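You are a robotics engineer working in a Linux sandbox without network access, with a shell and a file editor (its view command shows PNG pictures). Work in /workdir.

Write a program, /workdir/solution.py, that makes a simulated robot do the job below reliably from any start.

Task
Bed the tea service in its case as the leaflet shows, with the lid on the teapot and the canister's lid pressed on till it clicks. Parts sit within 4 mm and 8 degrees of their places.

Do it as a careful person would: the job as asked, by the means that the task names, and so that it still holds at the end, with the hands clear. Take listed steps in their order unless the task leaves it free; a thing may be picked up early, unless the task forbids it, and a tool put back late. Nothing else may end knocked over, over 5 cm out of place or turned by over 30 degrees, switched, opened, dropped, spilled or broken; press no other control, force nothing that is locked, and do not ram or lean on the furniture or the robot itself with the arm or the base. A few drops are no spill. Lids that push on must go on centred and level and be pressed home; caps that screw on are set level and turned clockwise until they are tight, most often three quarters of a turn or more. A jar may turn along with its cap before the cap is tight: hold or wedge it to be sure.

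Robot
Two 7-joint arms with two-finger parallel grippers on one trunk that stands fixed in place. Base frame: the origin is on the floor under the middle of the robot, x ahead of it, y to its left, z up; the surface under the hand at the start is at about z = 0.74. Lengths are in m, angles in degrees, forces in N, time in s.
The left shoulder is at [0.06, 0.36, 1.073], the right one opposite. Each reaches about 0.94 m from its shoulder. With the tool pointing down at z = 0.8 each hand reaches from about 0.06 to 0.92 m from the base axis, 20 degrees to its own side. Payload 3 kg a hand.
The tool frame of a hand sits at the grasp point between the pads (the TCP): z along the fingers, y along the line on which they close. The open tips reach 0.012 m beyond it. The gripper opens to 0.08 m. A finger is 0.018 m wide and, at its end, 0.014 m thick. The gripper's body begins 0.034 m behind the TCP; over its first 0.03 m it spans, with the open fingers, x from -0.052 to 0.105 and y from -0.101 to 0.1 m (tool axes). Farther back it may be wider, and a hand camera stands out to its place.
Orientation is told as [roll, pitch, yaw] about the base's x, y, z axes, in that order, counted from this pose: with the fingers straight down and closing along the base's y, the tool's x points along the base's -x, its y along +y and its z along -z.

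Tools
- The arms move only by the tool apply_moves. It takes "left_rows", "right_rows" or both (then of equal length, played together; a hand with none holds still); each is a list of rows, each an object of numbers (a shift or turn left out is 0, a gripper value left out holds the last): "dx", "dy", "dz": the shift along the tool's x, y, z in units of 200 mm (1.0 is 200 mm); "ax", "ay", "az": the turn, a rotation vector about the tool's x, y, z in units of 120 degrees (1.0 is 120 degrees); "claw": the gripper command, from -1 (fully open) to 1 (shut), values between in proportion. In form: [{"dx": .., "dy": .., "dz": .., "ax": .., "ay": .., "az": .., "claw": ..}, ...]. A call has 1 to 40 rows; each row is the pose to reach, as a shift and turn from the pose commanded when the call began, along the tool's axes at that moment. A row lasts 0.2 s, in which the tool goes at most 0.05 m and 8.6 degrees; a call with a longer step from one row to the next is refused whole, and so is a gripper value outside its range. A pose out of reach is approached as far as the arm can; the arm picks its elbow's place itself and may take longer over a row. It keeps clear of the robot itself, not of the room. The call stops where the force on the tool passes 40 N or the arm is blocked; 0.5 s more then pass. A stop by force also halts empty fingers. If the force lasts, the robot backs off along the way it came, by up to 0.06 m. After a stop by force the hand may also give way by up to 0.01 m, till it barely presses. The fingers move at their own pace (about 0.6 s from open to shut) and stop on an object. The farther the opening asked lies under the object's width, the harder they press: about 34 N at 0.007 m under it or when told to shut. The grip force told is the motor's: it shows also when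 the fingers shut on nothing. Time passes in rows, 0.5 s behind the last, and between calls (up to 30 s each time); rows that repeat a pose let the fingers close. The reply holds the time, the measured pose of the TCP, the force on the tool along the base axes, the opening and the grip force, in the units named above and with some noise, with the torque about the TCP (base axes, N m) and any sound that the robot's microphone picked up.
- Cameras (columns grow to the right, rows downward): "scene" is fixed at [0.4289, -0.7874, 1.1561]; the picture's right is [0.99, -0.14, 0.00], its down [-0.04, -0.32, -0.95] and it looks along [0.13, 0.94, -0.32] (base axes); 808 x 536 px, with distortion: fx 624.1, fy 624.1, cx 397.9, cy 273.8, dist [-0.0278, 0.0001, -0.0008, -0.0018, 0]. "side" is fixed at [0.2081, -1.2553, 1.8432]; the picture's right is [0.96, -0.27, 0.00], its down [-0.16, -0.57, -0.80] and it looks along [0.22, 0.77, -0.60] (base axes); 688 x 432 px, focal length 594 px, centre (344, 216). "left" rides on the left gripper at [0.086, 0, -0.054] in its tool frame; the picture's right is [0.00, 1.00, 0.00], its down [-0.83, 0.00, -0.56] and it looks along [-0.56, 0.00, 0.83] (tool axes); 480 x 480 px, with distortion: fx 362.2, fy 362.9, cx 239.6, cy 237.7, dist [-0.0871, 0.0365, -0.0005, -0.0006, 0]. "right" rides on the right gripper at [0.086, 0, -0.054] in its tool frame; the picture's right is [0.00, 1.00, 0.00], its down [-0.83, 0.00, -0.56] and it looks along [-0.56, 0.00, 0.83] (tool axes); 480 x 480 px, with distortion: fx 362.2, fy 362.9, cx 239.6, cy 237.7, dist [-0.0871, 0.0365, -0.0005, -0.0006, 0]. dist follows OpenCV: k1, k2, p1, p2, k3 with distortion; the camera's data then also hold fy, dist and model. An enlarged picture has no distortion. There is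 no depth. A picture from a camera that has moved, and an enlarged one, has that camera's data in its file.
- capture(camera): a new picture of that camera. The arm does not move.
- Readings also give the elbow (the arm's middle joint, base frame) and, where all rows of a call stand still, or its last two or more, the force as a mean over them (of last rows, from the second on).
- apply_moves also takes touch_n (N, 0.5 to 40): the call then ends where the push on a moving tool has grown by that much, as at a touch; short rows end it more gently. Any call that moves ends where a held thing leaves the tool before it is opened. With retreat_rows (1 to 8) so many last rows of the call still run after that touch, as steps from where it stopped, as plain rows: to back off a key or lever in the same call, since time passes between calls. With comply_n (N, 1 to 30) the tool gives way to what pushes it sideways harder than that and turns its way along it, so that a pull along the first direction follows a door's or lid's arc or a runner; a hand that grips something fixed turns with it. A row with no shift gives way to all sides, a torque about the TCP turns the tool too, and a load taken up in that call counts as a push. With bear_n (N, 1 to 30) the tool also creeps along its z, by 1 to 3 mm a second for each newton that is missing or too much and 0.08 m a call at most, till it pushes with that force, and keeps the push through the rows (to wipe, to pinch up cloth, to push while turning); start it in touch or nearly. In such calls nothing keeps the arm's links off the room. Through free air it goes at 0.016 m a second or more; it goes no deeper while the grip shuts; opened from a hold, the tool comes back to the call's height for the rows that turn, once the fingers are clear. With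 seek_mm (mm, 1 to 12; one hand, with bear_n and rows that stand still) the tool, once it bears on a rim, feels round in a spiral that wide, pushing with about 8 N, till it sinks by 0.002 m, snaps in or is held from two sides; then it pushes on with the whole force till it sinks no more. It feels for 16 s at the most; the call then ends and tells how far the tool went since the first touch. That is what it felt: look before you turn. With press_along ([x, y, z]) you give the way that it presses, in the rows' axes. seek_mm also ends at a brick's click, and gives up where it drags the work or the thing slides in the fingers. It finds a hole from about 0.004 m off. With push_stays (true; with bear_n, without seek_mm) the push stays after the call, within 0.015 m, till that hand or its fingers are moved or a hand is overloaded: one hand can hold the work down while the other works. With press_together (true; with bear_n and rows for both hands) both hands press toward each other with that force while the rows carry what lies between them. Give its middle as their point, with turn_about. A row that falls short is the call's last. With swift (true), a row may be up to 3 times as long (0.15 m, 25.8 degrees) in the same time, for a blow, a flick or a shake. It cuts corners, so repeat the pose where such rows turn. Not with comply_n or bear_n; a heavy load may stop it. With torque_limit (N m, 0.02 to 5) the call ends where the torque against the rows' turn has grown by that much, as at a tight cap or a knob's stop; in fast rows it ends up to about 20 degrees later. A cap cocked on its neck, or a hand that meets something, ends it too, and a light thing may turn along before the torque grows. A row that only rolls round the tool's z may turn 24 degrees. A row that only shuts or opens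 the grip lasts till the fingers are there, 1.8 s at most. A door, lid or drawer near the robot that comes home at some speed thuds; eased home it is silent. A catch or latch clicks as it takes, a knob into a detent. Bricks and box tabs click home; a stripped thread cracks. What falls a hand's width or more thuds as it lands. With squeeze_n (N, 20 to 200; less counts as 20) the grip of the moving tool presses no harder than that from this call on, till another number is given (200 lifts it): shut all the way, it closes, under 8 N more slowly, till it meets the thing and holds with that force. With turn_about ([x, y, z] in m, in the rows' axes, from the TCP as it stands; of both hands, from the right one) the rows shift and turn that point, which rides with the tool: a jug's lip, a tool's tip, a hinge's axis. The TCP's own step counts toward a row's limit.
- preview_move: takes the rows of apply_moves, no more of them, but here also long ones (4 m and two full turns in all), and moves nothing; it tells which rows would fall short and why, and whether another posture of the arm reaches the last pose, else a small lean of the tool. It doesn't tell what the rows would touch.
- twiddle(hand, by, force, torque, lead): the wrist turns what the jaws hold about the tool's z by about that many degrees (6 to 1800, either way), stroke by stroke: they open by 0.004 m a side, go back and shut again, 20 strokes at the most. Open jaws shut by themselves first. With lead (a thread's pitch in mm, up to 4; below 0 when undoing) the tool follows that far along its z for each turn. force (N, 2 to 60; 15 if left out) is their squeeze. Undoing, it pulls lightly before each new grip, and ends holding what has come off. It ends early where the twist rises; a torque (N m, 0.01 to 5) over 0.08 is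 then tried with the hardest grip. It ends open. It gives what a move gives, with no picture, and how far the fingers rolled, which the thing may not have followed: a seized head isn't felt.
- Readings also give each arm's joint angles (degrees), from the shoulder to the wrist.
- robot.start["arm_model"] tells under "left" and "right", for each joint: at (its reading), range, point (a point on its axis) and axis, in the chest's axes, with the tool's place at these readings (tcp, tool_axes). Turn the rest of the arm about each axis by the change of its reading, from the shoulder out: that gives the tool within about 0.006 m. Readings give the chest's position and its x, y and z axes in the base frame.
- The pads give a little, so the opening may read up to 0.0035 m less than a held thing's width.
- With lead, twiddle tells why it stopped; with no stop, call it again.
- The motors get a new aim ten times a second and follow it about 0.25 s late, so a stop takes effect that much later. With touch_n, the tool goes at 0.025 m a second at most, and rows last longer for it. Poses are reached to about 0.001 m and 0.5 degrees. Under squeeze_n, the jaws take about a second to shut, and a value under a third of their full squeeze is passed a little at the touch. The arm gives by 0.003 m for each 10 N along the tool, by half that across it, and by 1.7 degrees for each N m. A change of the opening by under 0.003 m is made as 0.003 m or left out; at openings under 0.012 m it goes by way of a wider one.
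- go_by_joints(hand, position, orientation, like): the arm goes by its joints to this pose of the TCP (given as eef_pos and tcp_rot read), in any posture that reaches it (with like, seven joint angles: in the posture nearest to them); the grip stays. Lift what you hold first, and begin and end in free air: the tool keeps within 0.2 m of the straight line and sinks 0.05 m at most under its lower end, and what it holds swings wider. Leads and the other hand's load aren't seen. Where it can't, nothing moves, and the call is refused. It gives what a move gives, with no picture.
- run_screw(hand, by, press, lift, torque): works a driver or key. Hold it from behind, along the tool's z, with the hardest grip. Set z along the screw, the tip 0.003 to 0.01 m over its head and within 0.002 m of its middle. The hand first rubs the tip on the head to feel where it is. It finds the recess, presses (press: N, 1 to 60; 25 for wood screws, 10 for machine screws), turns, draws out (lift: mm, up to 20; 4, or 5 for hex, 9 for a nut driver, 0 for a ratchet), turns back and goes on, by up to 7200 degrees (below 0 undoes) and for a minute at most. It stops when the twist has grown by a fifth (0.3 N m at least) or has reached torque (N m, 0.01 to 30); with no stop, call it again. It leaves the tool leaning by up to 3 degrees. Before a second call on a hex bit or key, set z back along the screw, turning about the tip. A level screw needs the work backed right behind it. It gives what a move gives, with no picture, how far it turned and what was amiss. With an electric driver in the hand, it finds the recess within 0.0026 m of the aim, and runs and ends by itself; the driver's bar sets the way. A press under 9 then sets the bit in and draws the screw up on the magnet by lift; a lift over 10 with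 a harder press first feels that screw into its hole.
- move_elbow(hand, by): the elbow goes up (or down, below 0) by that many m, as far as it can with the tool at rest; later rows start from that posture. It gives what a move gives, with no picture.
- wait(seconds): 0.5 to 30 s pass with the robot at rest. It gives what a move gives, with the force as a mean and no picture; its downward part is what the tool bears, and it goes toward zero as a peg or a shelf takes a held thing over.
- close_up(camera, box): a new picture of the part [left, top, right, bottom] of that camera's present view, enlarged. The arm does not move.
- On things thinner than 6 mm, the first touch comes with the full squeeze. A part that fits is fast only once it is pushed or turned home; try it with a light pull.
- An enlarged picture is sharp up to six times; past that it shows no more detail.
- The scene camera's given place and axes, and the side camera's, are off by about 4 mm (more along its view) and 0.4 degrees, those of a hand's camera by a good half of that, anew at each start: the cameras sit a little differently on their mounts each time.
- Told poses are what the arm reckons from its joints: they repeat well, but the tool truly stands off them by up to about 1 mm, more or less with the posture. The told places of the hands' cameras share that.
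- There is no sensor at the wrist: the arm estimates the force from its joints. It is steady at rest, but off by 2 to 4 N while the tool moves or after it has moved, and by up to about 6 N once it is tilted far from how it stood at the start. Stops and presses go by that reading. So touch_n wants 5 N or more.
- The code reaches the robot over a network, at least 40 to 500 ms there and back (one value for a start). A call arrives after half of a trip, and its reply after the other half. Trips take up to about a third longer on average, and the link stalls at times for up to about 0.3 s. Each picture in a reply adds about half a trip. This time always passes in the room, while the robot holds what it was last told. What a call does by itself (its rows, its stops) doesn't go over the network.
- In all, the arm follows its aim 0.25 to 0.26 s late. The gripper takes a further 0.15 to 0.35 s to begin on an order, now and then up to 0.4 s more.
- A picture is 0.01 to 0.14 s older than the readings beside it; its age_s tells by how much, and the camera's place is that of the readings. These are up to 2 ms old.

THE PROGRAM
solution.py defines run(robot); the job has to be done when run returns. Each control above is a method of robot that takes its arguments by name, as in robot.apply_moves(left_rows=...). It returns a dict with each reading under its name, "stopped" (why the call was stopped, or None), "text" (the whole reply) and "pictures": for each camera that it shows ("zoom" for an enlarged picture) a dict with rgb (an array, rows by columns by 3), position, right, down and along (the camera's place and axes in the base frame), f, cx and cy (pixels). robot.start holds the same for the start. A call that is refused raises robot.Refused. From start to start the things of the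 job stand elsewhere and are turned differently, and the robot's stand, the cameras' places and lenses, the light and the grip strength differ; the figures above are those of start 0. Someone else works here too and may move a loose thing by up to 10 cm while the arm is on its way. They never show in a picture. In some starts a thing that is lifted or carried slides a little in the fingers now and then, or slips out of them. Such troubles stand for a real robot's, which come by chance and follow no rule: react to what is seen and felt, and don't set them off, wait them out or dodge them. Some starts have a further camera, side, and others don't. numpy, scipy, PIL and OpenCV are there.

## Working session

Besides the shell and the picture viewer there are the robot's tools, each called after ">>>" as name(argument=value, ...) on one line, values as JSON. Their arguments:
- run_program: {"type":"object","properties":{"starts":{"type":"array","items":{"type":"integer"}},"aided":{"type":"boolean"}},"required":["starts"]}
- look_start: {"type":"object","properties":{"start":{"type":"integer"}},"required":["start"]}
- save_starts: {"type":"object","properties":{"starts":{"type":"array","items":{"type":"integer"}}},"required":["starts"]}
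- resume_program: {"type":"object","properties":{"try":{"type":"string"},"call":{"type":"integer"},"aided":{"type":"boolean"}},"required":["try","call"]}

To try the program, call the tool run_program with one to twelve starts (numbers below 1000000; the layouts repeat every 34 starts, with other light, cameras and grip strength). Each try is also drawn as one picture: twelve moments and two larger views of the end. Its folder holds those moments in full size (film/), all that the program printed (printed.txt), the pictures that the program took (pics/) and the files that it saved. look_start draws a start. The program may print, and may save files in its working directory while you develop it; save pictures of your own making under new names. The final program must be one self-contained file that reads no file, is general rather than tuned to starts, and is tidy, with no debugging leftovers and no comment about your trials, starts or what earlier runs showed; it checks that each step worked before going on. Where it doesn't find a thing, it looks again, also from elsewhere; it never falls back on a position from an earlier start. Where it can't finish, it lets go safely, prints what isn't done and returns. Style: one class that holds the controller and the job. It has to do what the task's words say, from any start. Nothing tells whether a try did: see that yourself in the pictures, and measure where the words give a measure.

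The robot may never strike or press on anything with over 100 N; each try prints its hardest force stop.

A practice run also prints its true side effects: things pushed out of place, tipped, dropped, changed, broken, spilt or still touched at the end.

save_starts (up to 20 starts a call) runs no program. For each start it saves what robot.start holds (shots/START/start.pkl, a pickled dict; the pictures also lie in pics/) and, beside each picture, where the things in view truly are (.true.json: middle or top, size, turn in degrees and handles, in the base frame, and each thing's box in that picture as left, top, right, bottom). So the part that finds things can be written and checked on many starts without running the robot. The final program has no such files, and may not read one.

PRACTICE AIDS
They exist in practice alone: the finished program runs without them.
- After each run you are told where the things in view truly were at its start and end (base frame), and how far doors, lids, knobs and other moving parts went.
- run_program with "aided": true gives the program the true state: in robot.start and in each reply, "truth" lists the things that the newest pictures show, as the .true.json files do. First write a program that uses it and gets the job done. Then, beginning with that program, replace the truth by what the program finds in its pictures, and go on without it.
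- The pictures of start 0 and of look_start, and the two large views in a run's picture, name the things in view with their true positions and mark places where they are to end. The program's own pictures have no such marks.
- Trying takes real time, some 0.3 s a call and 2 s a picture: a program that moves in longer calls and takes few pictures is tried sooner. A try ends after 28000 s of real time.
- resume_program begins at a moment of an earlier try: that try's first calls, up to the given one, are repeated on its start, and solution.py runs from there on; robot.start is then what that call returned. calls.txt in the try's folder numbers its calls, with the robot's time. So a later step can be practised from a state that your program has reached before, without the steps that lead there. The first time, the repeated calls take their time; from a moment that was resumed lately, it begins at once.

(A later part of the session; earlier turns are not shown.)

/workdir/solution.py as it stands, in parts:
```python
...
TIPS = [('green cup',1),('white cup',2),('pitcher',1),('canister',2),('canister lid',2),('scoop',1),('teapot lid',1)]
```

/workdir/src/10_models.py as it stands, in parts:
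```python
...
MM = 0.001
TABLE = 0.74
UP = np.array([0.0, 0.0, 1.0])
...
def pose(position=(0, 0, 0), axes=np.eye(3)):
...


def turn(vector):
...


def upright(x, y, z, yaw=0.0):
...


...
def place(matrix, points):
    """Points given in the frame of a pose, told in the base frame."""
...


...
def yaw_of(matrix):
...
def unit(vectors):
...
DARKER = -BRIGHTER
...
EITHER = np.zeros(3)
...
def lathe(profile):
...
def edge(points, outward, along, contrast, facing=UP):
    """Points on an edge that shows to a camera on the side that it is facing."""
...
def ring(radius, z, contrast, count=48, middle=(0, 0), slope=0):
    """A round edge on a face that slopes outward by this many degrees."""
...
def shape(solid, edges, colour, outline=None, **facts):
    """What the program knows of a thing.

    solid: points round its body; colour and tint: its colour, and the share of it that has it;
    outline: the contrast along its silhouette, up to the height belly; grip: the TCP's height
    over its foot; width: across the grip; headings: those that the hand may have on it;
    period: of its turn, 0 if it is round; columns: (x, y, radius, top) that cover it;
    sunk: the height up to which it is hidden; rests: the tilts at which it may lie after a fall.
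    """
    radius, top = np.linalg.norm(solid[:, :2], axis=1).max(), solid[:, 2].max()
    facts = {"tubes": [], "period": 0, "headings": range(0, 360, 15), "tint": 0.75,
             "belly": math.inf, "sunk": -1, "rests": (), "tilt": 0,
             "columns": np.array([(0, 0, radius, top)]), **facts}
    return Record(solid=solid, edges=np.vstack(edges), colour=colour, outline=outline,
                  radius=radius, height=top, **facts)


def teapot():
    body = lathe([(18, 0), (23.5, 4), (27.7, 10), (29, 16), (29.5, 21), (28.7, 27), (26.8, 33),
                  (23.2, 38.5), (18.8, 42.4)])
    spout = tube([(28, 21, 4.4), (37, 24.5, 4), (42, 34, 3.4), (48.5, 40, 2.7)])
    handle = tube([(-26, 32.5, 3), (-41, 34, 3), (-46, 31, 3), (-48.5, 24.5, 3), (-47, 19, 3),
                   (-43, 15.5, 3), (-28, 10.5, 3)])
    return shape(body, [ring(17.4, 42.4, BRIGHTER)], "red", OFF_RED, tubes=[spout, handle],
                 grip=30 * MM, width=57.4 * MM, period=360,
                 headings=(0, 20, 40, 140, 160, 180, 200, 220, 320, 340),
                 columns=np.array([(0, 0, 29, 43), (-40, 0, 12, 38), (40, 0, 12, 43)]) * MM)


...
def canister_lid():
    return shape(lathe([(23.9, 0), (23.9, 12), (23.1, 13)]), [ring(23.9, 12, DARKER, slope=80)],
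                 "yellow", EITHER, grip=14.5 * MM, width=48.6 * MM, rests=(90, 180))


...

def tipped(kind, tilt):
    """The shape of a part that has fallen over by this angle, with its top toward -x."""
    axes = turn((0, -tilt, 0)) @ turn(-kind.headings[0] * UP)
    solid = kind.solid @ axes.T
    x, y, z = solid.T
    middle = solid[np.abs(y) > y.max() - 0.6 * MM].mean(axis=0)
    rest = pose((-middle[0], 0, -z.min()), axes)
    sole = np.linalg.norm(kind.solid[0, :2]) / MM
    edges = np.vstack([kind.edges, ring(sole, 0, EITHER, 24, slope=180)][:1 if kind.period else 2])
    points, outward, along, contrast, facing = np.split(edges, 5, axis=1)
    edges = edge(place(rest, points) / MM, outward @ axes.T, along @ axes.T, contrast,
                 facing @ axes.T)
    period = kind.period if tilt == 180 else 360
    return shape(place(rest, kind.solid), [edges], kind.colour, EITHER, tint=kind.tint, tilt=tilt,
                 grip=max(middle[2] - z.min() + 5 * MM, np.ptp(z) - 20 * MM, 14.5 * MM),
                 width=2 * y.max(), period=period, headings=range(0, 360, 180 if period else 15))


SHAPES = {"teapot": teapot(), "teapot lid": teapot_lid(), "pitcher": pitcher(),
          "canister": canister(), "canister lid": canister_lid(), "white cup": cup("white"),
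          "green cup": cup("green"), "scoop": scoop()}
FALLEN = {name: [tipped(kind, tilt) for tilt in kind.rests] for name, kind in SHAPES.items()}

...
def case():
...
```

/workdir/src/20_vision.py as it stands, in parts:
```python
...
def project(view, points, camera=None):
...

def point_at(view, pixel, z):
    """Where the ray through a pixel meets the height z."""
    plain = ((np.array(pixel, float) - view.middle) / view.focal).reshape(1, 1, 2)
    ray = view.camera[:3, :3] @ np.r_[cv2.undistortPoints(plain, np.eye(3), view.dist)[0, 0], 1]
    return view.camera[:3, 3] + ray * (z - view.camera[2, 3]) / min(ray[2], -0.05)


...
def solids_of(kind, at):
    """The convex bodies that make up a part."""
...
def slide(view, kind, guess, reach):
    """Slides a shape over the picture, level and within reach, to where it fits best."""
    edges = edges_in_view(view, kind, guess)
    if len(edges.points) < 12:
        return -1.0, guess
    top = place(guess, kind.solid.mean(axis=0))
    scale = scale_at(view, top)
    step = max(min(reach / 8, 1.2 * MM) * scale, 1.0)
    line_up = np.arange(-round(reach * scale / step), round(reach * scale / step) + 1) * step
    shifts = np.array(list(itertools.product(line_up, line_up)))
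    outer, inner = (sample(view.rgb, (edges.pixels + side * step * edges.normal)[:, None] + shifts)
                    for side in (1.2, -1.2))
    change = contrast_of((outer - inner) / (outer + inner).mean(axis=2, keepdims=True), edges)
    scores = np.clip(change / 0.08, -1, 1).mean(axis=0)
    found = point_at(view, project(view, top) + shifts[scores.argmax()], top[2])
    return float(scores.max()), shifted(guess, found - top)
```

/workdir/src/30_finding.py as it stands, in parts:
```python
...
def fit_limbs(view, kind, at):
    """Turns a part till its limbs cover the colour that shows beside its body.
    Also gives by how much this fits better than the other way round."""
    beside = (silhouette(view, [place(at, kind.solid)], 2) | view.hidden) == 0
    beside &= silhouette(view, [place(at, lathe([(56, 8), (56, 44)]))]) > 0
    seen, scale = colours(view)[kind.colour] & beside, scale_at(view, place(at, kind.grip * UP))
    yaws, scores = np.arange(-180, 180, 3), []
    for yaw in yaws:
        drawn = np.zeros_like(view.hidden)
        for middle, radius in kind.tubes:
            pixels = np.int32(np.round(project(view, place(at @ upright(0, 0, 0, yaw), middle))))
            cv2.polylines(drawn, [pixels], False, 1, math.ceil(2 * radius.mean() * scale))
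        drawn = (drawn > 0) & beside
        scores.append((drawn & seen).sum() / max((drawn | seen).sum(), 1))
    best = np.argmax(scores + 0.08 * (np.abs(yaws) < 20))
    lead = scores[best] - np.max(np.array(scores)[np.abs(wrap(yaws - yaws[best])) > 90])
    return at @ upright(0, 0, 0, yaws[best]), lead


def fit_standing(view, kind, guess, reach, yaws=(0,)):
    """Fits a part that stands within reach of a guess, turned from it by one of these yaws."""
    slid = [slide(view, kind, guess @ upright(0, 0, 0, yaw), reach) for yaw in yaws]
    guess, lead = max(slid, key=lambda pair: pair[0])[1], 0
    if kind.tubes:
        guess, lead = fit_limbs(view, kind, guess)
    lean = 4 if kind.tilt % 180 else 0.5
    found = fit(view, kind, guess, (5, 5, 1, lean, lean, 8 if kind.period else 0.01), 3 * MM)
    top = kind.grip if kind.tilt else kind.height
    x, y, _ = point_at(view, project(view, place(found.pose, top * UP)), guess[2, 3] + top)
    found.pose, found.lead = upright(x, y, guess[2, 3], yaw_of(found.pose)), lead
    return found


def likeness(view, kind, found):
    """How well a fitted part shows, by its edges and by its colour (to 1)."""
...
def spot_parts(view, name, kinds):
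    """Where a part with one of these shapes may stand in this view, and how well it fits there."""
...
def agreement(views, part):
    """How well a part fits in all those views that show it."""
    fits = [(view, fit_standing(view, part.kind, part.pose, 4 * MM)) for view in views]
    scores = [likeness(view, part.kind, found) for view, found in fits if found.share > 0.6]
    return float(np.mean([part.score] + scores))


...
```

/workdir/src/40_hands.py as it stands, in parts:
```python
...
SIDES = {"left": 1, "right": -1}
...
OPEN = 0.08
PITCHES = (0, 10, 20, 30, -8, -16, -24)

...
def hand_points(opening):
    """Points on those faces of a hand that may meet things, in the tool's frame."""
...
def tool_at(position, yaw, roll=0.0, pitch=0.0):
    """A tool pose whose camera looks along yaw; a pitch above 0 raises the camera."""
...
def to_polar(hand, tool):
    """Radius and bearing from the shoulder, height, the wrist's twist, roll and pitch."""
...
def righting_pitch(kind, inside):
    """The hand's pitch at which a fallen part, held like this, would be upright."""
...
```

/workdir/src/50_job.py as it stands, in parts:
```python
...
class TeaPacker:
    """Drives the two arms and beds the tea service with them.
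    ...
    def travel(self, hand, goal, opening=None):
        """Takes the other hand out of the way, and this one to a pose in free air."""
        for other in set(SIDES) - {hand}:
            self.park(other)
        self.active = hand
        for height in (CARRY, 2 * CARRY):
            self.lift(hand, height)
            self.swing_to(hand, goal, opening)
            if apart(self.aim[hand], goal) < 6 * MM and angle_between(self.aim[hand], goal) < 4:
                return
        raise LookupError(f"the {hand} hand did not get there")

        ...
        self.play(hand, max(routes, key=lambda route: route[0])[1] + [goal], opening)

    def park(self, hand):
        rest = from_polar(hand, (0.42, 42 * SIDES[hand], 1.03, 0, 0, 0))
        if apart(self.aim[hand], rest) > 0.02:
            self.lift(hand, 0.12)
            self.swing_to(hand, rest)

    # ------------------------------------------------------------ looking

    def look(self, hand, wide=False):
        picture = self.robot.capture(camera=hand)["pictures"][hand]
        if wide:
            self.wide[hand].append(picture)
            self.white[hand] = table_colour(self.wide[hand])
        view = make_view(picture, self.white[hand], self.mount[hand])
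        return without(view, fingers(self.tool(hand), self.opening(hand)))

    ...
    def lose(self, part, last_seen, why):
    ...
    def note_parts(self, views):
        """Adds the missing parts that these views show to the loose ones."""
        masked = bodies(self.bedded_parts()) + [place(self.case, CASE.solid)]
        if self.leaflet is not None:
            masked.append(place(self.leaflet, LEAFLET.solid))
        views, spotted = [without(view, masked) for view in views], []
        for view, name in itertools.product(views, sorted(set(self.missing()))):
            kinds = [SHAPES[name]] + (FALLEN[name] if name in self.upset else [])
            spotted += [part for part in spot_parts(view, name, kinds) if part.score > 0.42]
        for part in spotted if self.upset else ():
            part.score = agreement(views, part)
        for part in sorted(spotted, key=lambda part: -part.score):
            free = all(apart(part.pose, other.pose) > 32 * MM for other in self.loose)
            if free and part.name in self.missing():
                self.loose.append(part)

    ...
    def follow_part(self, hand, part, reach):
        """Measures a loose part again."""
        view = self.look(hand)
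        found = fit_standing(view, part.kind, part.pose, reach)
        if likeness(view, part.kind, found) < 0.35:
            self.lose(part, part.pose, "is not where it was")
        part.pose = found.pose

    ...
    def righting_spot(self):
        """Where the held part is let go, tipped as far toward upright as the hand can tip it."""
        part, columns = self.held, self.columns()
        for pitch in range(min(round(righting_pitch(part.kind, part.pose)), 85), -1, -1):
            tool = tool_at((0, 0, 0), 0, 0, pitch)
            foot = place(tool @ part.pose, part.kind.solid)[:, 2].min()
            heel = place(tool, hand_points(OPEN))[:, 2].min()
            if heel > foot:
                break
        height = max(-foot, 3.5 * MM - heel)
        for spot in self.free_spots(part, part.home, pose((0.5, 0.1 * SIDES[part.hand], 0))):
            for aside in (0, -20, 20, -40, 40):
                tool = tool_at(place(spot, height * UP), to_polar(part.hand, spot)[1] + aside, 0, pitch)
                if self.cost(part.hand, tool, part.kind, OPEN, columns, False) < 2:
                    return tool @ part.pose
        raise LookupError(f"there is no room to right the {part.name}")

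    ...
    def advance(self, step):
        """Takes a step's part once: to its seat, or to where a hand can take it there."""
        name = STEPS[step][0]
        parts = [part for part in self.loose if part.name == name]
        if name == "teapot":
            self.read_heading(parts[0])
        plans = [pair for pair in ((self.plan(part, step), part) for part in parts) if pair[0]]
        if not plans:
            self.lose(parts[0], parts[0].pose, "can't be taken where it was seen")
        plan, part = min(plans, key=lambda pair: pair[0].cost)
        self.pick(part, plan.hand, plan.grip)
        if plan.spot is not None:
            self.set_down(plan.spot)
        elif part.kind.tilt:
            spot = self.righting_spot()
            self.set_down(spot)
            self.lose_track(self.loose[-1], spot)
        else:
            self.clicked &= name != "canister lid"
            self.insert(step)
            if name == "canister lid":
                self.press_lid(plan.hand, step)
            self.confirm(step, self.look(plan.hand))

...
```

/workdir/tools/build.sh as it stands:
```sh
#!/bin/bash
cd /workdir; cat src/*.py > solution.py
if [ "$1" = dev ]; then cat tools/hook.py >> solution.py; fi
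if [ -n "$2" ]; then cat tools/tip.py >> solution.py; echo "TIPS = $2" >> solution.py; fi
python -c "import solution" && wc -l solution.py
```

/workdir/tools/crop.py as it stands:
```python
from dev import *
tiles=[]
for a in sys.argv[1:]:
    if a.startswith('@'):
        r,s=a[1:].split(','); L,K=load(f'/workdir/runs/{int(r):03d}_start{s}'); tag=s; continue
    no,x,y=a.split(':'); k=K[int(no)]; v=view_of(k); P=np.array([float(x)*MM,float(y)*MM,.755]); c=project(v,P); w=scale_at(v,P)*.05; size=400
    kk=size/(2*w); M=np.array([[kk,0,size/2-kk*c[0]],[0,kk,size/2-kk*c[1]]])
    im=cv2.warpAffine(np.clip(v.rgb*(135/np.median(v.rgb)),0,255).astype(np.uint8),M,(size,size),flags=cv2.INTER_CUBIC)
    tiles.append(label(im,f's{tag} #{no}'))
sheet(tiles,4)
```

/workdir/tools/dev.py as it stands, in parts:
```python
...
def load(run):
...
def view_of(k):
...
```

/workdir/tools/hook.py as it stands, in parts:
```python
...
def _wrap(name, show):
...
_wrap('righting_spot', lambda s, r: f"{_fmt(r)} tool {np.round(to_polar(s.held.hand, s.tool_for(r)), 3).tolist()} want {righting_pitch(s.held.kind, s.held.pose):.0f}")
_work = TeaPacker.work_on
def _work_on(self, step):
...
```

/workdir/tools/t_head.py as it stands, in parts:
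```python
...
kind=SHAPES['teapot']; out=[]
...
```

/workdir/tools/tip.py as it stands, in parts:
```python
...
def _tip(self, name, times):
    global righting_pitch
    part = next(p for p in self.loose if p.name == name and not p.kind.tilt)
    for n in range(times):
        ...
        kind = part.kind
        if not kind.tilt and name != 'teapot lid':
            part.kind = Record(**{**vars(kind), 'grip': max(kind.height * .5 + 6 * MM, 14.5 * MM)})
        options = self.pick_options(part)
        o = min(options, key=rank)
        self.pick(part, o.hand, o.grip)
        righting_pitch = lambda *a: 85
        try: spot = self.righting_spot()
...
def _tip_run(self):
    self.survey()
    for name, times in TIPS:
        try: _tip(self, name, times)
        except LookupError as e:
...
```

```bash
cd /workdir/tools && python crop.py @14,25 49:662:441 50:662:441 51:662:441 52:662:441 53:662:441 54:662:441 10:579:-304 13:433:363; python - <<'E'
from dev import *
L,K=load('/workdir/runs/014_start25')
for no in (49,50,51,52,53,54): print(no,[(t['name'],t['centre'],t['tilt']) for t in K[no].truth if 'teapot' in t['name']],len(K[no].truth))
for e in L:
    if e[0]=='play' and 298<e[5]['t']<330: print(e[5]['t'],e[1],e[5][e[1]+'_joint angles'],np.round(to_polar(e[1],e[3]),2))
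L,K=load('/workdir/runs/014_start0')
for e in L:
    if e[0]=='play' and to_polar(e[1],e[3])[5]>55 and 'touch_n' not in e[4] and e[3][2,3]<.8: print(e[5]['t'],e[1],e[5][e[1]+'_joint angles'],np.round(to_polar(e[1],e[3]),2),e[5][e[1]+'_elbow'])
E
sed -n 7,14p ../runs/014_start25/log.txt | cut -c1-200
```

```text
49 [] 0
50 [] 0
51 [] 0
52 [] 0
53 [] 0
54 [] 0
298.8 left [164.0, -81.8, -118.0, 80.7, -58.8, 44.5, -40.7] [  0.74 -31.82   0.77 -13.1   -0.09 -24.1 ]
300.7 left [164.0, -81.7, -118.0, 80.8, -58.9, 44.4, -40.6] [  0.74 -31.81   0.77 -13.11  -0.09 -24.1 ]
302.4 left [160.8, -75.3, -113.1, 84.9, -56.2, 49.4, -38.9] [  0.74 -31.78   0.85 -13.14  -0.09 -24.  ]
304.2 left [160.8, -75.4, -113.1, 84.9, -56.2, 49.4, -38.9] [  0.74 -31.79   0.85 -13.13  -0.09 -24.1 ]
307.0 left [163.7, -88.4, -92.3, 76.0, -83.5, 102.1, 17.5] [  0.68 -28.2    0.85  30.7    0.    14.7 ]
308.4 left [163.7, -81.4, -92.7, 75.5, -76.7, 103.5, 16.8] [  0.67 -27.99   0.9   30.4   -0.1   14.6 ]
309.6 left [163.7, -81.3, -92.8, 75.4, -76.6, 103.8, 17.8] [  0.67 -27.88   0.9   31.34   0.29  14.9 ]
312.3 left [157.2, -87.3, -100.3, 83.7, -72.5, 59.5, -34.2] [  0.74 -31.83   0.85 -12.89  -0.09 -24.2 ]
314.1 left [157.3, -87.3, -100.3, 83.6, -72.5, 59.6, -34.2] [  0.74 -31.81   0.85 -12.93  -0.19 -24.1 ]
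318.6 left [160.4, -88.9, -108.9, 80.6, -70.4, 51.4, -37.0] [  0.74 -31.83   0.78 -12.84  -0.28 -24.1 ]
320.4 left [160.6, -89.5, -109.3, 80.1, -70.7, 50.9, -37.3] [  0.74 -31.79   0.77 -12.93  -0.09 -24.1 ]
321.9 left [160.7, -89.7, -109.3, 79.8, -70.6, 51.1, -38.1] [  0.74 -31.8    0.77 -13.42  -0.09 -24.1 ]
323.5 left [158.1, -83.3, -104.5, 83.9, -67.2, 56.1, -36.0] [  0.74 -31.76   0.85 -13.47  -0.09 -24.1 ]
328.2 left [95.3, -44.8, -98.0, 129.2, -44.0, 61.2, 70.5] [ 0.49  4.15  0.92 85.95 -0.   10.  ]
92.9 left [-6.5, 65.5, 15.5, 69.2, 3.1, 109.2, 18.1] [  0.52 -10.     0.77  65.07   0.11  64.8 ] [0.3811, 0.374, 1.1319]
143.0 left [13.8, 69.2, -0.5, 60.0, -27.4, 108.8, -24.0] [ 0.57 -2.97  0.77  4.87  0.   63.7 ] [0.375, 0.283, 1.108]
206.7 left [15.1, 69.1, -2.6, 59.8, -25.7, 108.7, -25.5] [ 0.57 -3.05  0.77  4.52 -0.77 63.5 ] [0.3741, 0.2791, 1.1092]
318.0 left [-14.9, 65.2, -1.7, 67.3, 15.0, 112.2, 10.5] [ 0.52 10.05  0.77 65.15  0.   65.8 ] [0.3701, 0.445, 1.1308]
350.0 left [-5.8, 68.8, -16.3, 63.3, 25.4, 118.4, 4.4] [ 0.52  9.96  0.77 64.85 -0.29 68.1 ] [0.3791, 0.4161, 1.114]
389.9 right [36.7, 73.7, -8.2, 56.4, -26.2, 120.3, -28.0] [ 0.54 19.45  0.78 -4.99  0.09 77.6 ] [0.329, -0.174, 1.0829]
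422.4 right [39.1, 45.3, -24.7, 112.6, 38.3, 89.9, 0.9] [  0.4   26.59   0.76 -85.01   0.12  60.  ] [0.2971, -0.2119, 1.242]
1153.5 left [18.8, 49.8, -16.3, 99.1, 9.2, 96.6, -8.3] [ 4.200e-01 -3.920e+00  7.700e-01  4.488e+01 -6.000e-02  6.320e+01] [0.344, 0.2879, 1.2159]
1212.6 left [32.8, 76.3, -33.5, 58.2, -2.0, 107.7, -37.8] [ 0.57 -3.04  0.77  4.8  -0.21 65.9 ] [0.3568, 0.223, 1.081]
Trying tip failed the white cup is not where it was
100 look_again: #14 missing [] last ('white cup', 0.91, '[433.1, 363.2, 740.0] y0.0 t0.0', ' ERR[-0.9, 0.2, -0.5] tt0')
108 follow_part: #15 True pitcher q0.82 sh1.00 d[-0.1, -0.2, 0.0] t0.0 ERR[1.0, 1.2, 0.0] tt0
Trying tip failed the pitcher is not where it was
118 look_again: #17 missing [] last ('pitcher', 0.75, '[615.6, -113.8, 740.0] y-0.0 t0.0', ' ERR[-0.4, 1.2, 0.0] tt0')
130 follow_part: #18 True canister q0.90 sh1.00 d[0.2, 0.9, 0.0] t0.0 ERR[0.7, 1.5, 0.0] tt0
Trying tip failed the canister is not where it was
153 look_again: #22 missing [] last ('canister', 0.71, '[370.5, -88.5, 740.0] y0.0 t0.0', ' ERR[0.5, 1.5, 0.0] tt0')
```

View /workdir/view/m.png

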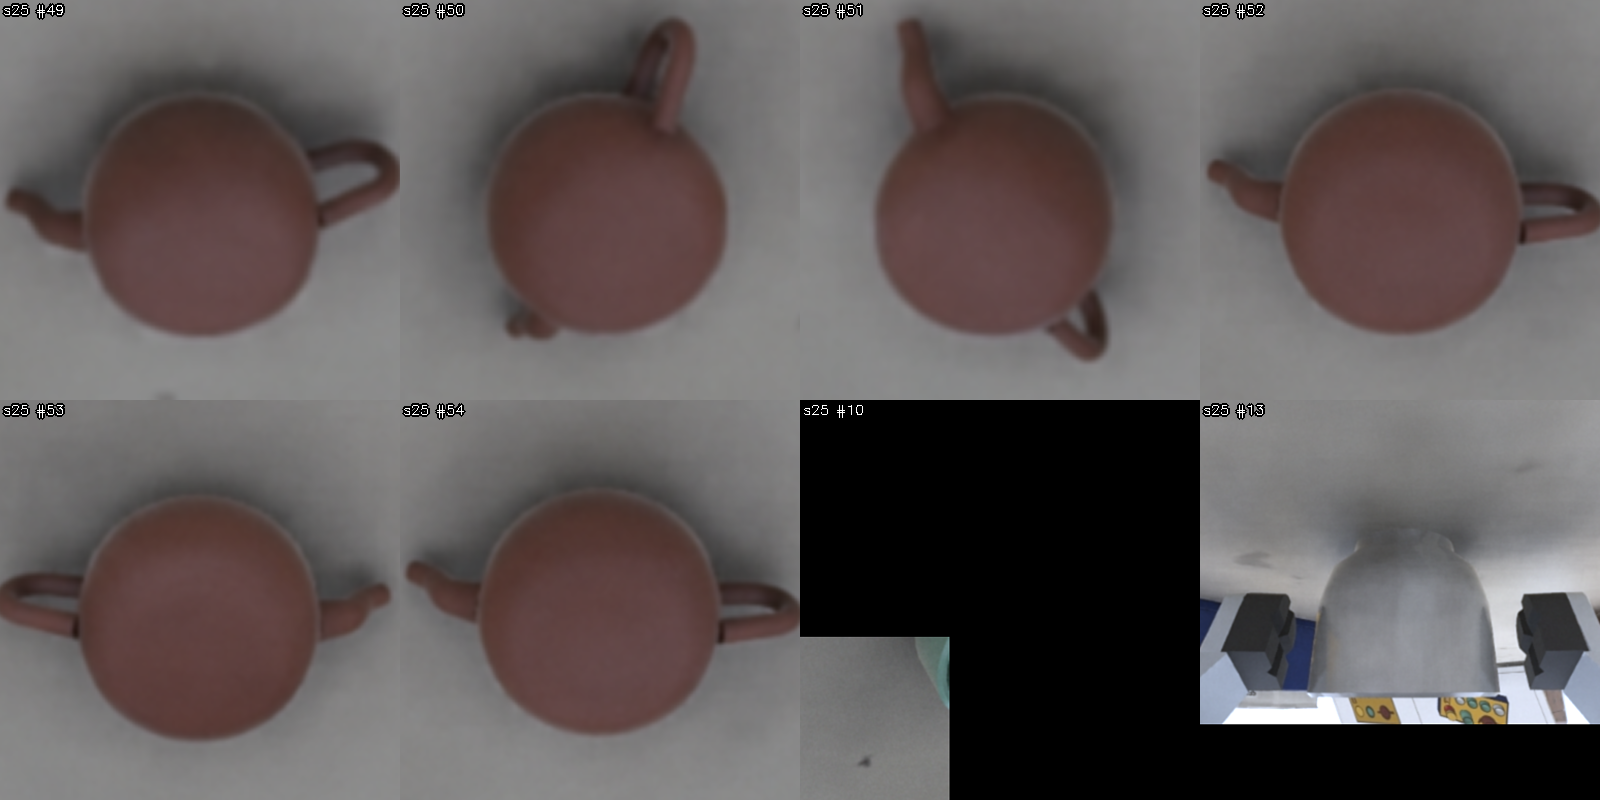

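```bash
cd /workdir/tools && cat > joints.py <<'E'
from dev import *
for d in sorted(sum((glob.glob(f'/workdir/runs/{int(p):03d}_*') for p in sys.argv[1:]),[])):
    L=pickle.load(open(d+'/log.pkl','rb')); out=d.split('/')[-1]; odd=False
    for h in SIDES:
        J=np.array([e[5][h+'_joint angles'] for e in L if e[0]=='play' and e[1]==h])
        out+=f" {h[0]} j1 {J[:,0].min():.0f}..{J[:,0].max():.0f} j2 {J[:,1].min():.0f}..{J[:,1].max():.0f} j3 {J[:,2].min():.0f}..{J[:,2].max():.0f} j7 {J[:,6].min():.0f}..{J[:,6].max():.0f} |"
        odd|=np.abs(J[:,0]).max()>85
    n=sum('out of reach' in e[5]['text'] for e in L if e[0]=='play')
    if odd or n: print(out,'short',n)
E
python joints.py 11 12 13 14; python - <<'E'
from dev import *
L,K=load('/workdir/runs/014_start25'); last=None; ctx=''
for e in L:
    if e[0]=='enter' and e[1]!='play': ctx=e[1]
    if e[0]=='play' and e[1]=='left' and e[5]['t']<300:
        J=np.array(e[5]['left_joint angles'])
        if last is None or abs(J[0]-last[0])>25: print(e[5]['t'],ctx,J,np.round(to_polar('left',e[3]),2),e[5]['left_elbow'])
        last=J
E
```

```text
011_start17 l j1 -22..164 j2 -97..72 j3 -132..14 j7 -180..58 | r j1 -34..41 j2 -22..65 j3 -30..25 j7 -120..70 | short 1
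011_start4 l j1 -23..49 j2 -25..65 j3 -40..17 j7 -154..65 | r j1 -59..34 j2 -21..64 j3 -23..48 j7 -138..66 | short 1
013_start44 l j1 -21..89 j2 -33..64 j3 -133..11 j7 -150..54 | r j1 -53..43 j2 -21..70 j3 -26..40 j7 -133..65 | short 0
013_start51 l j1 -20..164 j2 -92..74 j3 -134..10 j7 -158..56 | r j1 -144..40 j2 -26..69 j3 -27..113 j7 -120..88 | short 0
014_start0 l j1 -46..67 j2 -37..76 j3 -58..37 j7 -151..74 | r j1 -48..160 j2 -61..74 j3 -131..42 j7 -143..78 | short 0
014_start25 l j1 -24..164 j2 -91..79 j3 -133..23 j7 -155..94 | r j1 -52..55 j2 -34..65 j3 -40..47 j7 -145..67 | short 3
6.6  [-1.000e-01 -7.300e+00  3.400e+00  1.188e+02  1.600e+00  9.330e+01
  2.700e+00] [ 0.42 -4.04  1.11 48.81  0.09 24.8 ] [0.101, 0.3548, 1.397]
14.0  [-23.9 -20.5 -17.7 145.8  -7.5  53.8 -39.1] [ 0.42 42.05  1.03  0.05  0.1  -0.2 ] [0.016, 0.368, 1.3969]
57.7 calibrate [  21.2    1.8    3.   144.4   -0.5   33.6 -155.1] [ 4.6000e-01 -2.4180e+01  9.1000e-01 -1.1061e+02 -1.0000e-01  2.0000e-01] [0.1449, 0.3218, 1.386]
71.4 calibrate [ -4.7 -23.7 -36.1 145.2 -16.7  55.5 -31.7] [ 0.42 41.95  1.03  0.15  0.    0.  ] [-0.01, 0.4031, 1.389]
89.3 look_again [ 89.7 -18.9 -94.2 170.7  19.2 -12.4 -57.7] [  0.37   0.14   0.85  14.74  -0.09 -24.2 ] [0.142, 0.468, 1.37]
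100.3 look_again [ 1.000e-01 -3.380e+01 -6.000e-01  1.603e+02 -6.000e-01  6.360e+01
  1.000e-01] [ 0.3   0.63  1.   44.45  0.2  10.1 ] [-0.0469, 0.3609, 1.381]
126.0 look_again [ -3.9 -24.  -36.7 144.9 -17.4  56.1 -31.4] [ 0.42 41.95  1.03 -0.15  0.2   0.3 ] [-0.0109, 0.405, 1.389]
178.3 righting_spot [ 44.6  61.9 -34.8  74.4  -6.8 107.  -38.4] [ 0.55 -9.5   0.85  5.47  0.55 67.  ] [0.3141, 0.1751, 1.162]
211.7 righting_spot [ 54.9  70.7 -52.1  74.5   6.2 106.9 -48.5] [ 5.50e-01 -9.50e+00  8.50e-01  4.77e+00 -5.00e-02  6.70e+01] [0.2942, 0.14, 1.1289]
225.2 look_again [ 103.7   27.5 -100.3  131.5   26.9   66.7  -28.9] [ 0.46 -7.25  1.   37.16 -0.2   9.7 ] [0.1068, 0.212, 1.36]
290.4 look_again [ 163.6  -66.9 -121.2   87.1  -43.5   43.8  -43.9] [  0.74 -31.42   0.85 -13.4   -0.09 -24.  ] [0.3751, 0.379, 1.1583]
```

```bash
cd /workdir && python - <<'E'
def sub(p,a,b,n=1):
    s=open(p).read(); assert s.count(a)>=1,(p,a); open(p,'w').write(s.replace(a,b) if n==0 else s.replace(a,b,n))
V='src/20_vision.py'; F='src/30_finding.py'; M='src/10_models.py'; H='src/40_hands.py'; J='src/50_job.py'
sub(V,'''def point_at(view, pixel, z):
    """Where the ray through a pixel meets the height z."""
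    plain = ((np.array(pixel, float) - view.middle) / view.focal).reshape(1, 1, 2)
    ray = view.camera[:3, :3] @ np.r_[cv2.undistortPoints(plain, np.eye(3), view.dist)[0, 0], 1]
    return view.camera[:3, 3] + ray * (z - view.camera[2, 3]) / min(ray[2], -0.05)
''','''def point_at(view, pixel, z, near=None):
    """Where the ray through a pixel meets the height z. A flat ray tells that poorly,
    so it is not followed far from a point that is known to be near."""
    plain = ((np.array(pixel, float) - view.middle) / view.focal).reshape(1, 1, 2)
    ray = np.r_[cv2.undistortPoints(plain, np.eye(3), view.dist)[0, 0], 1]
    ray, point = view.camera[:3, :3] @ unit(ray), view.camera[:3, 3]
    if near is not None:
        point = point + ray * np.linalg.norm(near - point)
    point = point + ray * (z - point[2]) * ray[2] / max(ray[2] ** 2, 0.1)
    return np.r_[point[:2], z]
''')
sub(V,"shifts[scores.argmax()], top[2])","shifts[scores.argmax()], top[2], top)")
sub(F,'''    top = kind.grip if kind.tilt else kind.height
    x, y, _ = point_at(view, project(view, place(found.pose, top * UP)), guess[2, 3] + top)
''','''    height = kind.grip if kind.tilt else kind.height
    top = place(found.pose, height * UP)
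    x, y, _ = point_at(view, project(view, top), guess[2, 3] + height, top)
''')
sub(F,"lathe([(56, 8), (56, 44)])","lathe([(56, 0), (56, 44)])")
sub(F,'''    """How well a part fits in all those views that show it."""
    fits = [(view, fit_standing(view, part.kind, part.pose, 4 * MM)) for view in views]
    scores = [likeness(view, part.kind, found) for view, found in fits if found.share > 0.6]
    return float(np.mean([part.score] + scores))
''','''    """How many edge points speak for a part, less those against it, in the views that show it."""
    fits = [(view, fit_standing(view, part.kind, part.pose, 4 * MM)) for view in views]
    votes = [(likeness(view, part.kind, found) - 0.5) * found.support / found.quality
             for view, found in fits if found.share > 0.6 and found.quality]
    return sum(votes) / max(len(votes), 1)
''')
sub(J,'''        for part in spotted if self.upset else ():
            part.score = agreement(views, part)
        for part in sorted(spotted, key=lambda part: -part.score):
''','''        spotted.sort(key=lambda part: agreement(views, part) if self.upset else part.score)
        for part in reversed(spotted):
''')
sub(M,'''    return shape(lathe([(23.9, 0), (23.9, 12), (23.1, 13)]), [ring(23.9, 12, DARKER, slope=80)],
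                 "yellow", EITHER, grip=14.5 * MM, width=48.6 * MM, rests=(90, 180))''',
'''    edges = [ring(23.9, 12, DARKER, slope=80), ring(20.7, 0, DARKER, slope=180)]
    return shape(lathe([(23.9, 0), (23.9, 12), (23.1, 13)]), edges, "yellow", EITHER,
                 grip=14.5 * MM, width=48.6 * MM, rests=(90, 180), topples=60)''')
sub(M,'''grip=30 * MM, width=57.4 * MM, period=360,''','''grip=30 * MM, width=57.4 * MM, period=360, rests=(180,),''')
sub(M,'''"rests": (), "tilt": 0,''','''"rests": (), "topples": 180, "tilt": 0,''')
sub(M,'''    sunk: the height up to which it is hidden; rests: the tilts at which it may lie after a fall.
''','''    sunk: the height up to which it is hidden; rests: the tilts at which it may lie after a fall;
    topples: the tilt to which it has to be brought lest it fall back.
''')
s=open(M).read(); a=s.index('def tipped('); b=s.index('SHAPES = {')
s=s[:a]+'''def tipped(kind, tilt):
    """The shape of a part that has fallen over by this angle, with its top toward -x."""
    axes = turn((0, -tilt, 0)) @ turn(-kind.headings[0] * UP)
    solid = kind.solid @ axes.T
    _, y, z = solid.T
    middle = solid[np.abs(y) > y.max() - 0.6 * MM].mean(axis=0)
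    rest = pose((-middle[0], 0, -z.min()), axes)
    sole = ring(kind.solid[0, 0] / MM, 0, EITHER, 24, slope=180)
    edges = kind.edges if kind.period else np.vstack([kind.edges, sole])
    points, outward, along, contrast, facing = np.split(edges, 5, axis=1)
    edges = edge(place(rest, points) / MM, outward @ axes.T, along @ axes.T, contrast,
                 facing @ axes.T)
    period = kind.period if tilt == 180 else 360
    facts = {"columns": kind.columns} if kind.tubes else {}
    return shape(place(rest, kind.solid), [edges], kind.colour, EITHER, tint=kind.tint, tilt=tilt,
                 tubes=[(place(rest, path), radius) for path, radius in kind.tubes],
                 grip=max(middle[2] - z.min() + 5 * MM, np.ptp(z) - 20 * MM, 14.5 * MM),
                 width=2 * y.max(), period=period, headings=range(0, 360, 180 if period else 15),
                 topples=kind.topples, **facts)


'''+s[b:]
open(M,'w').write(s)
sub(H,"PITCHES = (0, 10, 20, 30, -8, -16, -24)","PITCHES = (0, 10, 20, 30, -8, -16, -24, -30)\nUNTWISTED = [-25, -20, -18, 146, -8, 54, -40]")
sub(J,'''        for pitch in range(min(round(righting_pitch(part.kind, part.pose)), 85), -1, -1):
            tool = tool_at((0, 0, 0), 0, 0, pitch)
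            foot = place(tool @ part.pose, part.kind.solid)[:, 2].min()
            heel = place(tool, hand_points(OPEN))[:, 2].min()
            if heel > foot:
                break
''','''        level = round(righting_pitch(part.kind, part.pose))
        for pitch in range(min(level, 90), -1, -1):
            tool = tool_at((0, 0, 0), 0, 0, pitch)
            foot = np.vstack(solids_of(part.kind, tool @ part.pose))[:, 2].min()
            heel = place(tool, hand_points(OPEN))[:, 2].min()
            if heel > foot or level - pitch >= part.kind.topples:
                break
''')
sub(J,'''        if name == "teapot":
            self.read_heading''','''        if parts[0].kind is SHAPES["teapot"]:
            self.read_heading''')
sub(J,'''        self.active = hand
        for height''','''        self.active = hand
        if abs(self.reading[hand + "_joint angles"][0]) > 80 and not self.held:
            self.untwist(hand)
        for height''')
sub(J,'''    # ------------------------------------------------------------ looking
''','''    def untwist(self, hand):
        """Brings an arm whose shoulder has wound itself up back to its usual posture."""
        self.park(hand)
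        self.reading = self.robot.go_by_joints(
            hand=hand, position=list(self.reading[hand + "_eef_pos"]),
            orientation=list(self.reading[hand + "_tcp_rot"]), like=UNTWISTED)
        self.aim[hand] = self.tool(hand)

    # ------------------------------------------------------------ looking
''')
sub('tools/hook.py',"_work = TeaPacker.work_on","""_wrap('untwist', lambda s, r, h: f"{h} {s.reading[h + '_joint angles']} {s.reading['stopped']}")
_work = TeaPacker.work_on""")
E
cd tools; cat > t_fall2.py <<'E'
from dev import *
def best(r,s,nos,name,x,y):
    L,K=load(f'/workdir/runs/{r:03d}_start{s}'); V=[view_of(K[n]) for n in nos]
    P=[p for v in V for p in spot_parts(v,name,[SHAPES[name]]+FALLEN[name]) if p.score>.3 and np.hypot(*(p.pose[:2,3]*1000-(x,y)))<35]
    for p in P: p.ev=agreement(V,p)
    B={}
    for p in sorted(P,key=lambda p:-p.ev): B.setdefault(p.kind.tilt,p)
    print(r,s,name,[(t,round(float(p.score),2),round(float(p.ev)),round(yaw_of(p.pose))) for t,p in B.items()])
if __name__=='__main__':
    best(13,51,(65,66,67),'green cup',820,-128); best(12,10,(58,59,60),'green cup',791,-112)
    best(14,0,(14,15,16),'green cup',555,275); best(14,0,(21,22,23),'white cup',630,337); best(14,0,(30,31,32),'white cup',631,335)
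    best(14,0,(46,),'canister lid',585,462); best(14,0,(52,),'canister lid',536,438); best(14,25,(27,),'canister lid',621,264); best(14,25,(32,33,34),'canister lid',580,301)
    best(14,0,(42,),'canister lid',636,436); best(14,25,(23,),'canister lid',757,455)
    best(14,0,(62,63,64),'teapot lid',367,-165); best(14,0,(57,),'scoop',537,-236); best(14,25,(49,50,51),'teapot',662,441); best(14,25,(46,),'teapot',575,416)
    best(14,25,(17,),'pitcher',616,-114); best(14,25,(20,21,22),'canister',370,-88);best(14,25,(11,),'green cup',579,-304);best(14,25,(14,),'white cup',433,363)
    for r,s,no,n in((14,0,34,'pitcher'),(14,0,39,'canister'),(14,25,13,'white cup'),(14,25,16,'pitcher'),(14,25,19,'canister')):
        L,K=load(f'/workdir/runs/{r:03d}_start{s}'); g=K[no-1].fits[0].pose; g=upright(*g[:2,3],TABLE); v=view_of(K[no]); f=fit_standing(v,SHAPES[n],g,5*MM)
        print(n,round(f.quality,2),round(f.share,2),round(likeness(v,SHAPES[n],f),2),np.round((f.pose-g)[:2,3]*1000,1))
    for e in L:
        if e[0]=='play' and e[1]=='right' and abs(to_polar('right',e[3])[1]+42)<.5: print(e[5]['right_joint angles'])
E
python t_fall2.py
```

```text
13 51 green cup [(63, 0.86, 25, 164), (88, 0.68, 9, 168), (180, 0.41, -3, 0), (0, 0.38, -15, 0)]
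12 10 green cup [(180, 0.79, 24, 0), (88, 0.68, 6, 170), (63, 0.5, -6, 12)]
14 0 green cup [(63, 0.76, 28, -159), (88, 0.67, 5, -169), (180, 0.35, -2, 0), (0, 0.4, -14, 0)]
14 0 white cup [(63, 0.87, 31, 144), (88, 0.62, 1, 47), (180, 0.4, -4, 0), (0, 0.38, -17, 0)]
14 0 white cup [(180, 0.84, 25, 0), (88, 0.57, -2, -83), (63, 0.53, -3, 59)]
14 0 canister lid [(180, 0.88, 49, 0), (0, 0.9, 27, 0), (90, 0.48, 0, 23)]
14 0 canister lid [(180, 0.89, 50, 0), (0, 0.89, 28, 0), (90, 0.4, -1, -72)]
14 25 canister lid [(180, 0.95, 59, 0), (0, 0.91, 30, 0), (90, 0.53, 2, -24)]
14 25 canister lid [(180, 0.95, 56, 0), (0, 0.93, 30, 0), (90, 0.34, -14, -72)]
14 0 canister lid [(0, 0.93, 29, 0), (180, 0.54, 5, 0)]
14 25 canister lid [(0, 0.9, 27, 0), (180, 0.57, 10, 0)]
14 0 teapot lid [(0, 0.65, 19, 0), (134, 0.74, 5, -144)]
14 0 scoop [(0, 0.97, 41, 149), (180, 0.6, 5, 59)]
14 25 teapot [(180, 0.83, 33, 105), (0, 0.42, -8, -73)]
14 25 teapot [(0, 0.8, 45, -49), (180, 0.73, 22, 129)]
14 25 pitcher [(0, 0.75, 22, 0), (180, 0.54, 6, 0), (92, 0.41, -7, -58)]
14 25 canister [(0, 0.72, 26, 0), (180, 0.66, 14, 0), (90, 0.32, -21, -25)]
14 25 green cup [(0, 0.88, 34, 0), (180, 0.68, 14, 0), (88, 0.64, 7, -119), (63, 0.52, 2, -12)]
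14 25 white cup [(0, 0.91, 39, 0), (180, 0.77, 17, 0), (88, 0.56, 6, -108), (63, 0.49, 1, 131)]
pitcher 0.9 0.56 0.45 [0.2 0.3]
canister 0.98 1.0 0.98 [-0.1  0.3]
white cup 0.76 1.0 0.11 [ 1.7 -0.8]
pitcher 1.0 0.57 0.5 [-0.6 -1.2]
canister 0.98 1.0 0.98 [-0.3 -0.4]
[-18.7, -20.7, -22.7, 145.3, -9.6, 54.4, -37.6]
[-52.2, -19.4, 9.9, 145.5, 4.3, 53.6, -48.3]
[-23.6, -20.2, -17.9, 145.6, -7.6, 54.0, -39.1]
[-24.9, -20.0, -16.7, 145.6, -7.1, 53.9, -39.4]
[-0.5, -25.1, -40.1, 145.0, -19.3, 56.2, -29.9]
[-1.2, -24.9, -39.5, 145.2, -19.2, 55.9, -29.8]
[-0.6, -25.0, -40.0, 145.1, -19.2, 56.2, -30.0]
[-5.8, -23.7, -35.2, 145.4, -16.5, 55.4, -32.0]
[-7.8, -23.7, -33.6, 145.7, -15.6, 55.4, -32.8]
[-14.0, -21.5, -27.4, 145.3, -11.7, 54.5, -35.9]
```

```bash
cd /workdir && python - <<'E'
def sub(p,a,b,n=1):
    s=open(p).read(); assert s.count(a)>=1,(p,a); open(p,'w').write(s.replace(a,b) if n==0 else s.replace(a,b,n))
J='src/50_job.py'
sub(J,'''        if likeness(view, part.kind, found) < 0.35:
            self.lose(part, part.pose, "is not where it was")
        part.pose''','''        if likeness(view, part.kind, found) < 0.35 and found.quality < 0.65:
            self.lose(part, part.pose, "is not where it was")
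        part.pose''')
T='tools/tip.py'
sub(T,"""        if not kind.tilt and name != 'teapot lid':
            part.kind = Record(**{**vars(kind), 'grip': max(kind.height * .5 + 6 * MM, 14.5 * MM)})
""","""        if not kind.tilt and name in ('pitcher', 'canister'):
            part.kind = Record(**{**vars(kind), 'grip': 36 * MM})
        if name == 'teapot' and not kind.tilt:
            part.kind = Record(**{**vars(kind), 'headings': (0, 180)})
""")
sub(T,"lambda *a: 85","lambda *a: 90")
sub(T,"""    for name, times in TIPS:
""","""    for name, times in TIPS[int(self.case[0, 3] > .5)]:
""")
E
tools/build.sh dev "[[('teapot',1),('pitcher',1),('canister',2),('canister lid',1),('green cup',1)],[('teapot',1),('pitcher',2),('canister',1),('canister lid',1),('white cup',2)]]"
```

```text
1558 solution.py
```

>>> run_program(starts=[0,31,33,32], aided=true)

```text
start 0: the program ran to its end; ended at 765 s after 378 calls; force stops 0; side effects: none; picture: runs/015_start0/film.png
truly, at the start (base frame, m): tea service case middle [0.458, 0.08, 0.756], turned 73.0 degrees; clay teapot middle [0.419, 0.336, 0.762], turned -88.0 degrees; clay teapot lid middle [0.471, -0.158, 0.751], turned -59.0 degrees; celadon pitcher middle [0.735, -0.142, 0.768], turned 77.0 degrees; tasting cup middle [0.828, 0.361, 0.758], turned 142.0 degrees; tasting cup middle [0.628, 0.18, 0.758], turned 79.0 degrees; tasting cup middle [0.685, -0.223, 0.758], turned -157.0 degrees; tasting cup middle [0.657, 0.352, 0.758], turned -123.0 degrees; sealed tea canister middle [0.704, 0.156, 0.766], turned 38.0 degrees; bamboo scoop middle [0.576, -0.148, 0.748], turned -31.0 degrees; tea canister lid middle [0.636, 0.436, 0.746], turned -113.0 degrees
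truly, at the end (base frame, m): tea service case middle [0.459, 0.08, 0.756], turned 73.0 degrees; clay teapot middle [0.399, 0.022, 0.774], turned 72.0 degrees; clay teapot lid middle [0.399, 0.022, 0.8], turned -76.0 degrees; celadon pitcher middle [0.428, 0.116, 0.78], turned 30.0 degrees; tasting cup middle [0.519, 0.122, 0.77], turned 110.0 degrees; tasting cup middle [0.503, 0.068, 0.77], turned 155.0 degrees; tasting cup middle [0.487, 0.017, 0.77], turned -159.0 degrees; tasting cup middle [0.47, -0.036, 0.77], turned -125.0 degrees; sealed tea canister middle [0.451, 0.187, 0.778], turned 4.0 degrees; bamboo scoop middle [0.53, 0.176, 0.771], turned 73.0 degrees; tea canister lid middle [0.451, 0.187, 0.803], turned -174.0 degrees
Trying tip failed the teapot is not where it was
Trying tip failed the pitcher is not where it was

start 31: the program ran to its end; ended at 803 s after 428 calls; force stops 0; side effects: none; picture: runs/015_start31/film.png
truly, at the start (base frame, m): tea service case middle [0.462, 0.053, 0.756], turned -9.0 degrees; clay teapot middle [0.511, 0.285, 0.762], turned 23.0 degrees; clay teapot lid middle [0.461, -0.126, 0.751], turned -13.0 degrees; celadon pitcher middle [0.596, -0.41, 0.768], turned 61.0 degrees; tasting cup middle [0.699, 0.131, 0.758], turned -10.0 degrees; tasting cup middle [0.384, -0.299, 0.758], turned 145.0 degrees; tasting cup middle [0.656, -0.259, 0.758], turned -96.0 degrees; tasting cup middle [0.743, 0.31, 0.758], turned -70.0 degrees; sealed tea canister middle [0.88, -0.252, 0.766], turned -39.0 degrees; bamboo scoop middle [0.72, -0.061, 0.748], turned 5.0 degrees; tea canister lid middle [0.794, 0.163, 0.746], turned -115.0 degrees
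truly, at the end (base frame, m): tea service case middle [0.464, 0.053, 0.756], turned -9.0 degrees; clay teapot middle [0.398, 0.104, 0.774], turned -10.0 degrees; clay teapot lid middle [0.4, 0.104, 0.8], turned 23.0 degrees; celadon pitcher middle [0.495, 0.088, 0.78], turned -81.0 degrees; tasting cup middle [0.513, -0.001, 0.77], turned -34.0 degrees; tasting cup middle [0.404, 0.017, 0.77], turned -134.0 degrees; tasting cup middle [0.459, 0.008, 0.77], turned -100.0 degrees; tasting cup middle [0.35, 0.026, 0.77], turned -94.0 degrees; sealed tea canister middle [0.568, 0.077, 0.778], turned 115.0 degrees; bamboo scoop middle [0.569, -0.004, 0.771], turned -9.0 degrees; tea canister lid middle [0.568, 0.077, 0.803], turned -132.0 degrees
Trying tip failed the teapot is not where it was

start 33: the program ran to its end; ended at 1027 s after 503 calls; force stops 0; side effects: none; picture: runs/015_start33/film.png
truly, at the start (base frame, m): tea service case middle [0.59, 0.0, 0.756], turned -90.0 degrees; clay teapot middle [0.476, 0.248, 0.762], turned 25.0 degrees; clay teapot lid middle [0.767, -0.328, 0.751], turned -167.0 degrees; celadon pitcher middle [0.608, -0.278, 0.768], turned 103.0 degrees; tasting cup middle [0.733, 0.153, 0.758], turned 143.0 degrees; tasting cup middle [0.678, -0.263, 0.758], turned -4.0 degrees; tasting cup middle [0.398, -0.035, 0.758], turned -69.0 degrees; tasting cup middle [0.648, 0.276, 0.758], turned -156.0 degrees; sealed tea canister middle [0.727, 0.044, 0.766], turned -166.0 degrees; bamboo scoop middle [0.463, -0.21, 0.748], turned 127.0 degrees; tea canister lid middle [0.674, 0.364, 0.746], turned -179.0 degrees
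truly, at the end (base frame, m): tea service case middle [0.59, -0.002, 0.756], turned -90.0 degrees; clay teapot middle [0.63, 0.072, 0.774], turned -90.0 degrees; clay teapot lid middle [0.629, 0.07, 0.8], turned -76.0 degrees; celadon pitcher middle [0.63, -0.027, 0.78], turned -180.0 degrees; tasting cup middle [0.545, 0.106, 0.77], turned 113.0 degrees; tasting cup middle [0.546, 0.051, 0.77], turned -3.0 degrees; tasting cup middle [0.546, -0.004, 0.77], turned -50.0 degrees; tasting cup middle [0.545, -0.059, 0.77], turned -49.0 degrees; sealed tea canister middle [0.631, -0.102, 0.778], turned 100.0 degrees; bamboo scoop middle [0.551, -0.115, 0.771], turned -90.0 degrees; tea canister lid middle [0.631, -0.102, 0.803], turned -73.0 degrees
Trying tip failed the teapot is not where it was
Trying again: the pitcher slipped out of the fingers
Trying again: the canister lid is not where it was

start 32: the program ran to its end; ended at 656 s after 374 calls; force stops 0; side effects: none; picture: runs/015_start32/film.png
truly, at the start (base frame, m): tea service case middle [0.652, 0.024, 0.756], turned -93.0 degrees; clay teapot middle [0.749, 0.398, 0.762], turned 73.0 degrees; clay teapot lid middle [0.51, -0.187, 0.751], turned -52.0 degrees; celadon pitcher middle [0.642, -0.201, 0.768], turned 31.0 degrees; tasting cup middle [0.644, 0.288, 0.758], turned -165.0 degrees; tasting cup middle [0.417, 0.003, 0.758], turned -7.0 degrees; tasting cup middle [0.692, -0.291, 0.758], turned 122.0 degrees; tasting cup middle [0.418, 0.201, 0.758], turned -148.0 degrees; sealed tea canister middle [0.468, 0.097, 0.766], turned -98.0 degrees; bamboo scoop middle [0.418, -0.289, 0.748], turned -31.0 degrees; tea canister lid middle [0.854, 0.251, 0.746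], turned 124.0 degrees
truly, at the end (base frame, m): tea service case middle [0.653, 0.024, 0.756], turned -93.0 degrees; clay teapot middle [0.697, 0.095, 0.774], turned -94.0 degrees; clay teapot lid middle [0.696, 0.094, 0.8], turned 5.0 degrees; celadon pitcher middle [0.691, -0.003, 0.78], turned 28.0 degrees; tasting cup middle [0.605, -0.031, 0.77], turned -135.0 degrees; tasting cup middle [0.608, 0.024, 0.77], turned 4.0 degrees; tasting cup middle [0.611, 0.078, 0.77], turned 134.0 degrees; tasting cup middle [0.613, 0.134, 0.77], turned -136.0 degrees; sealed tea canister middle [0.688, -0.077, 0.778], turned -126.0 degrees; bamboo scoop middle [0.608, -0.086, 0.771], turned -93.0 degrees; tea canister lid middle [0.688, -0.077, 0.803], turned -107.0 degrees
Trying tip failed the teapot is not where it was
Trying tip failed the pitcher is not where it was
```

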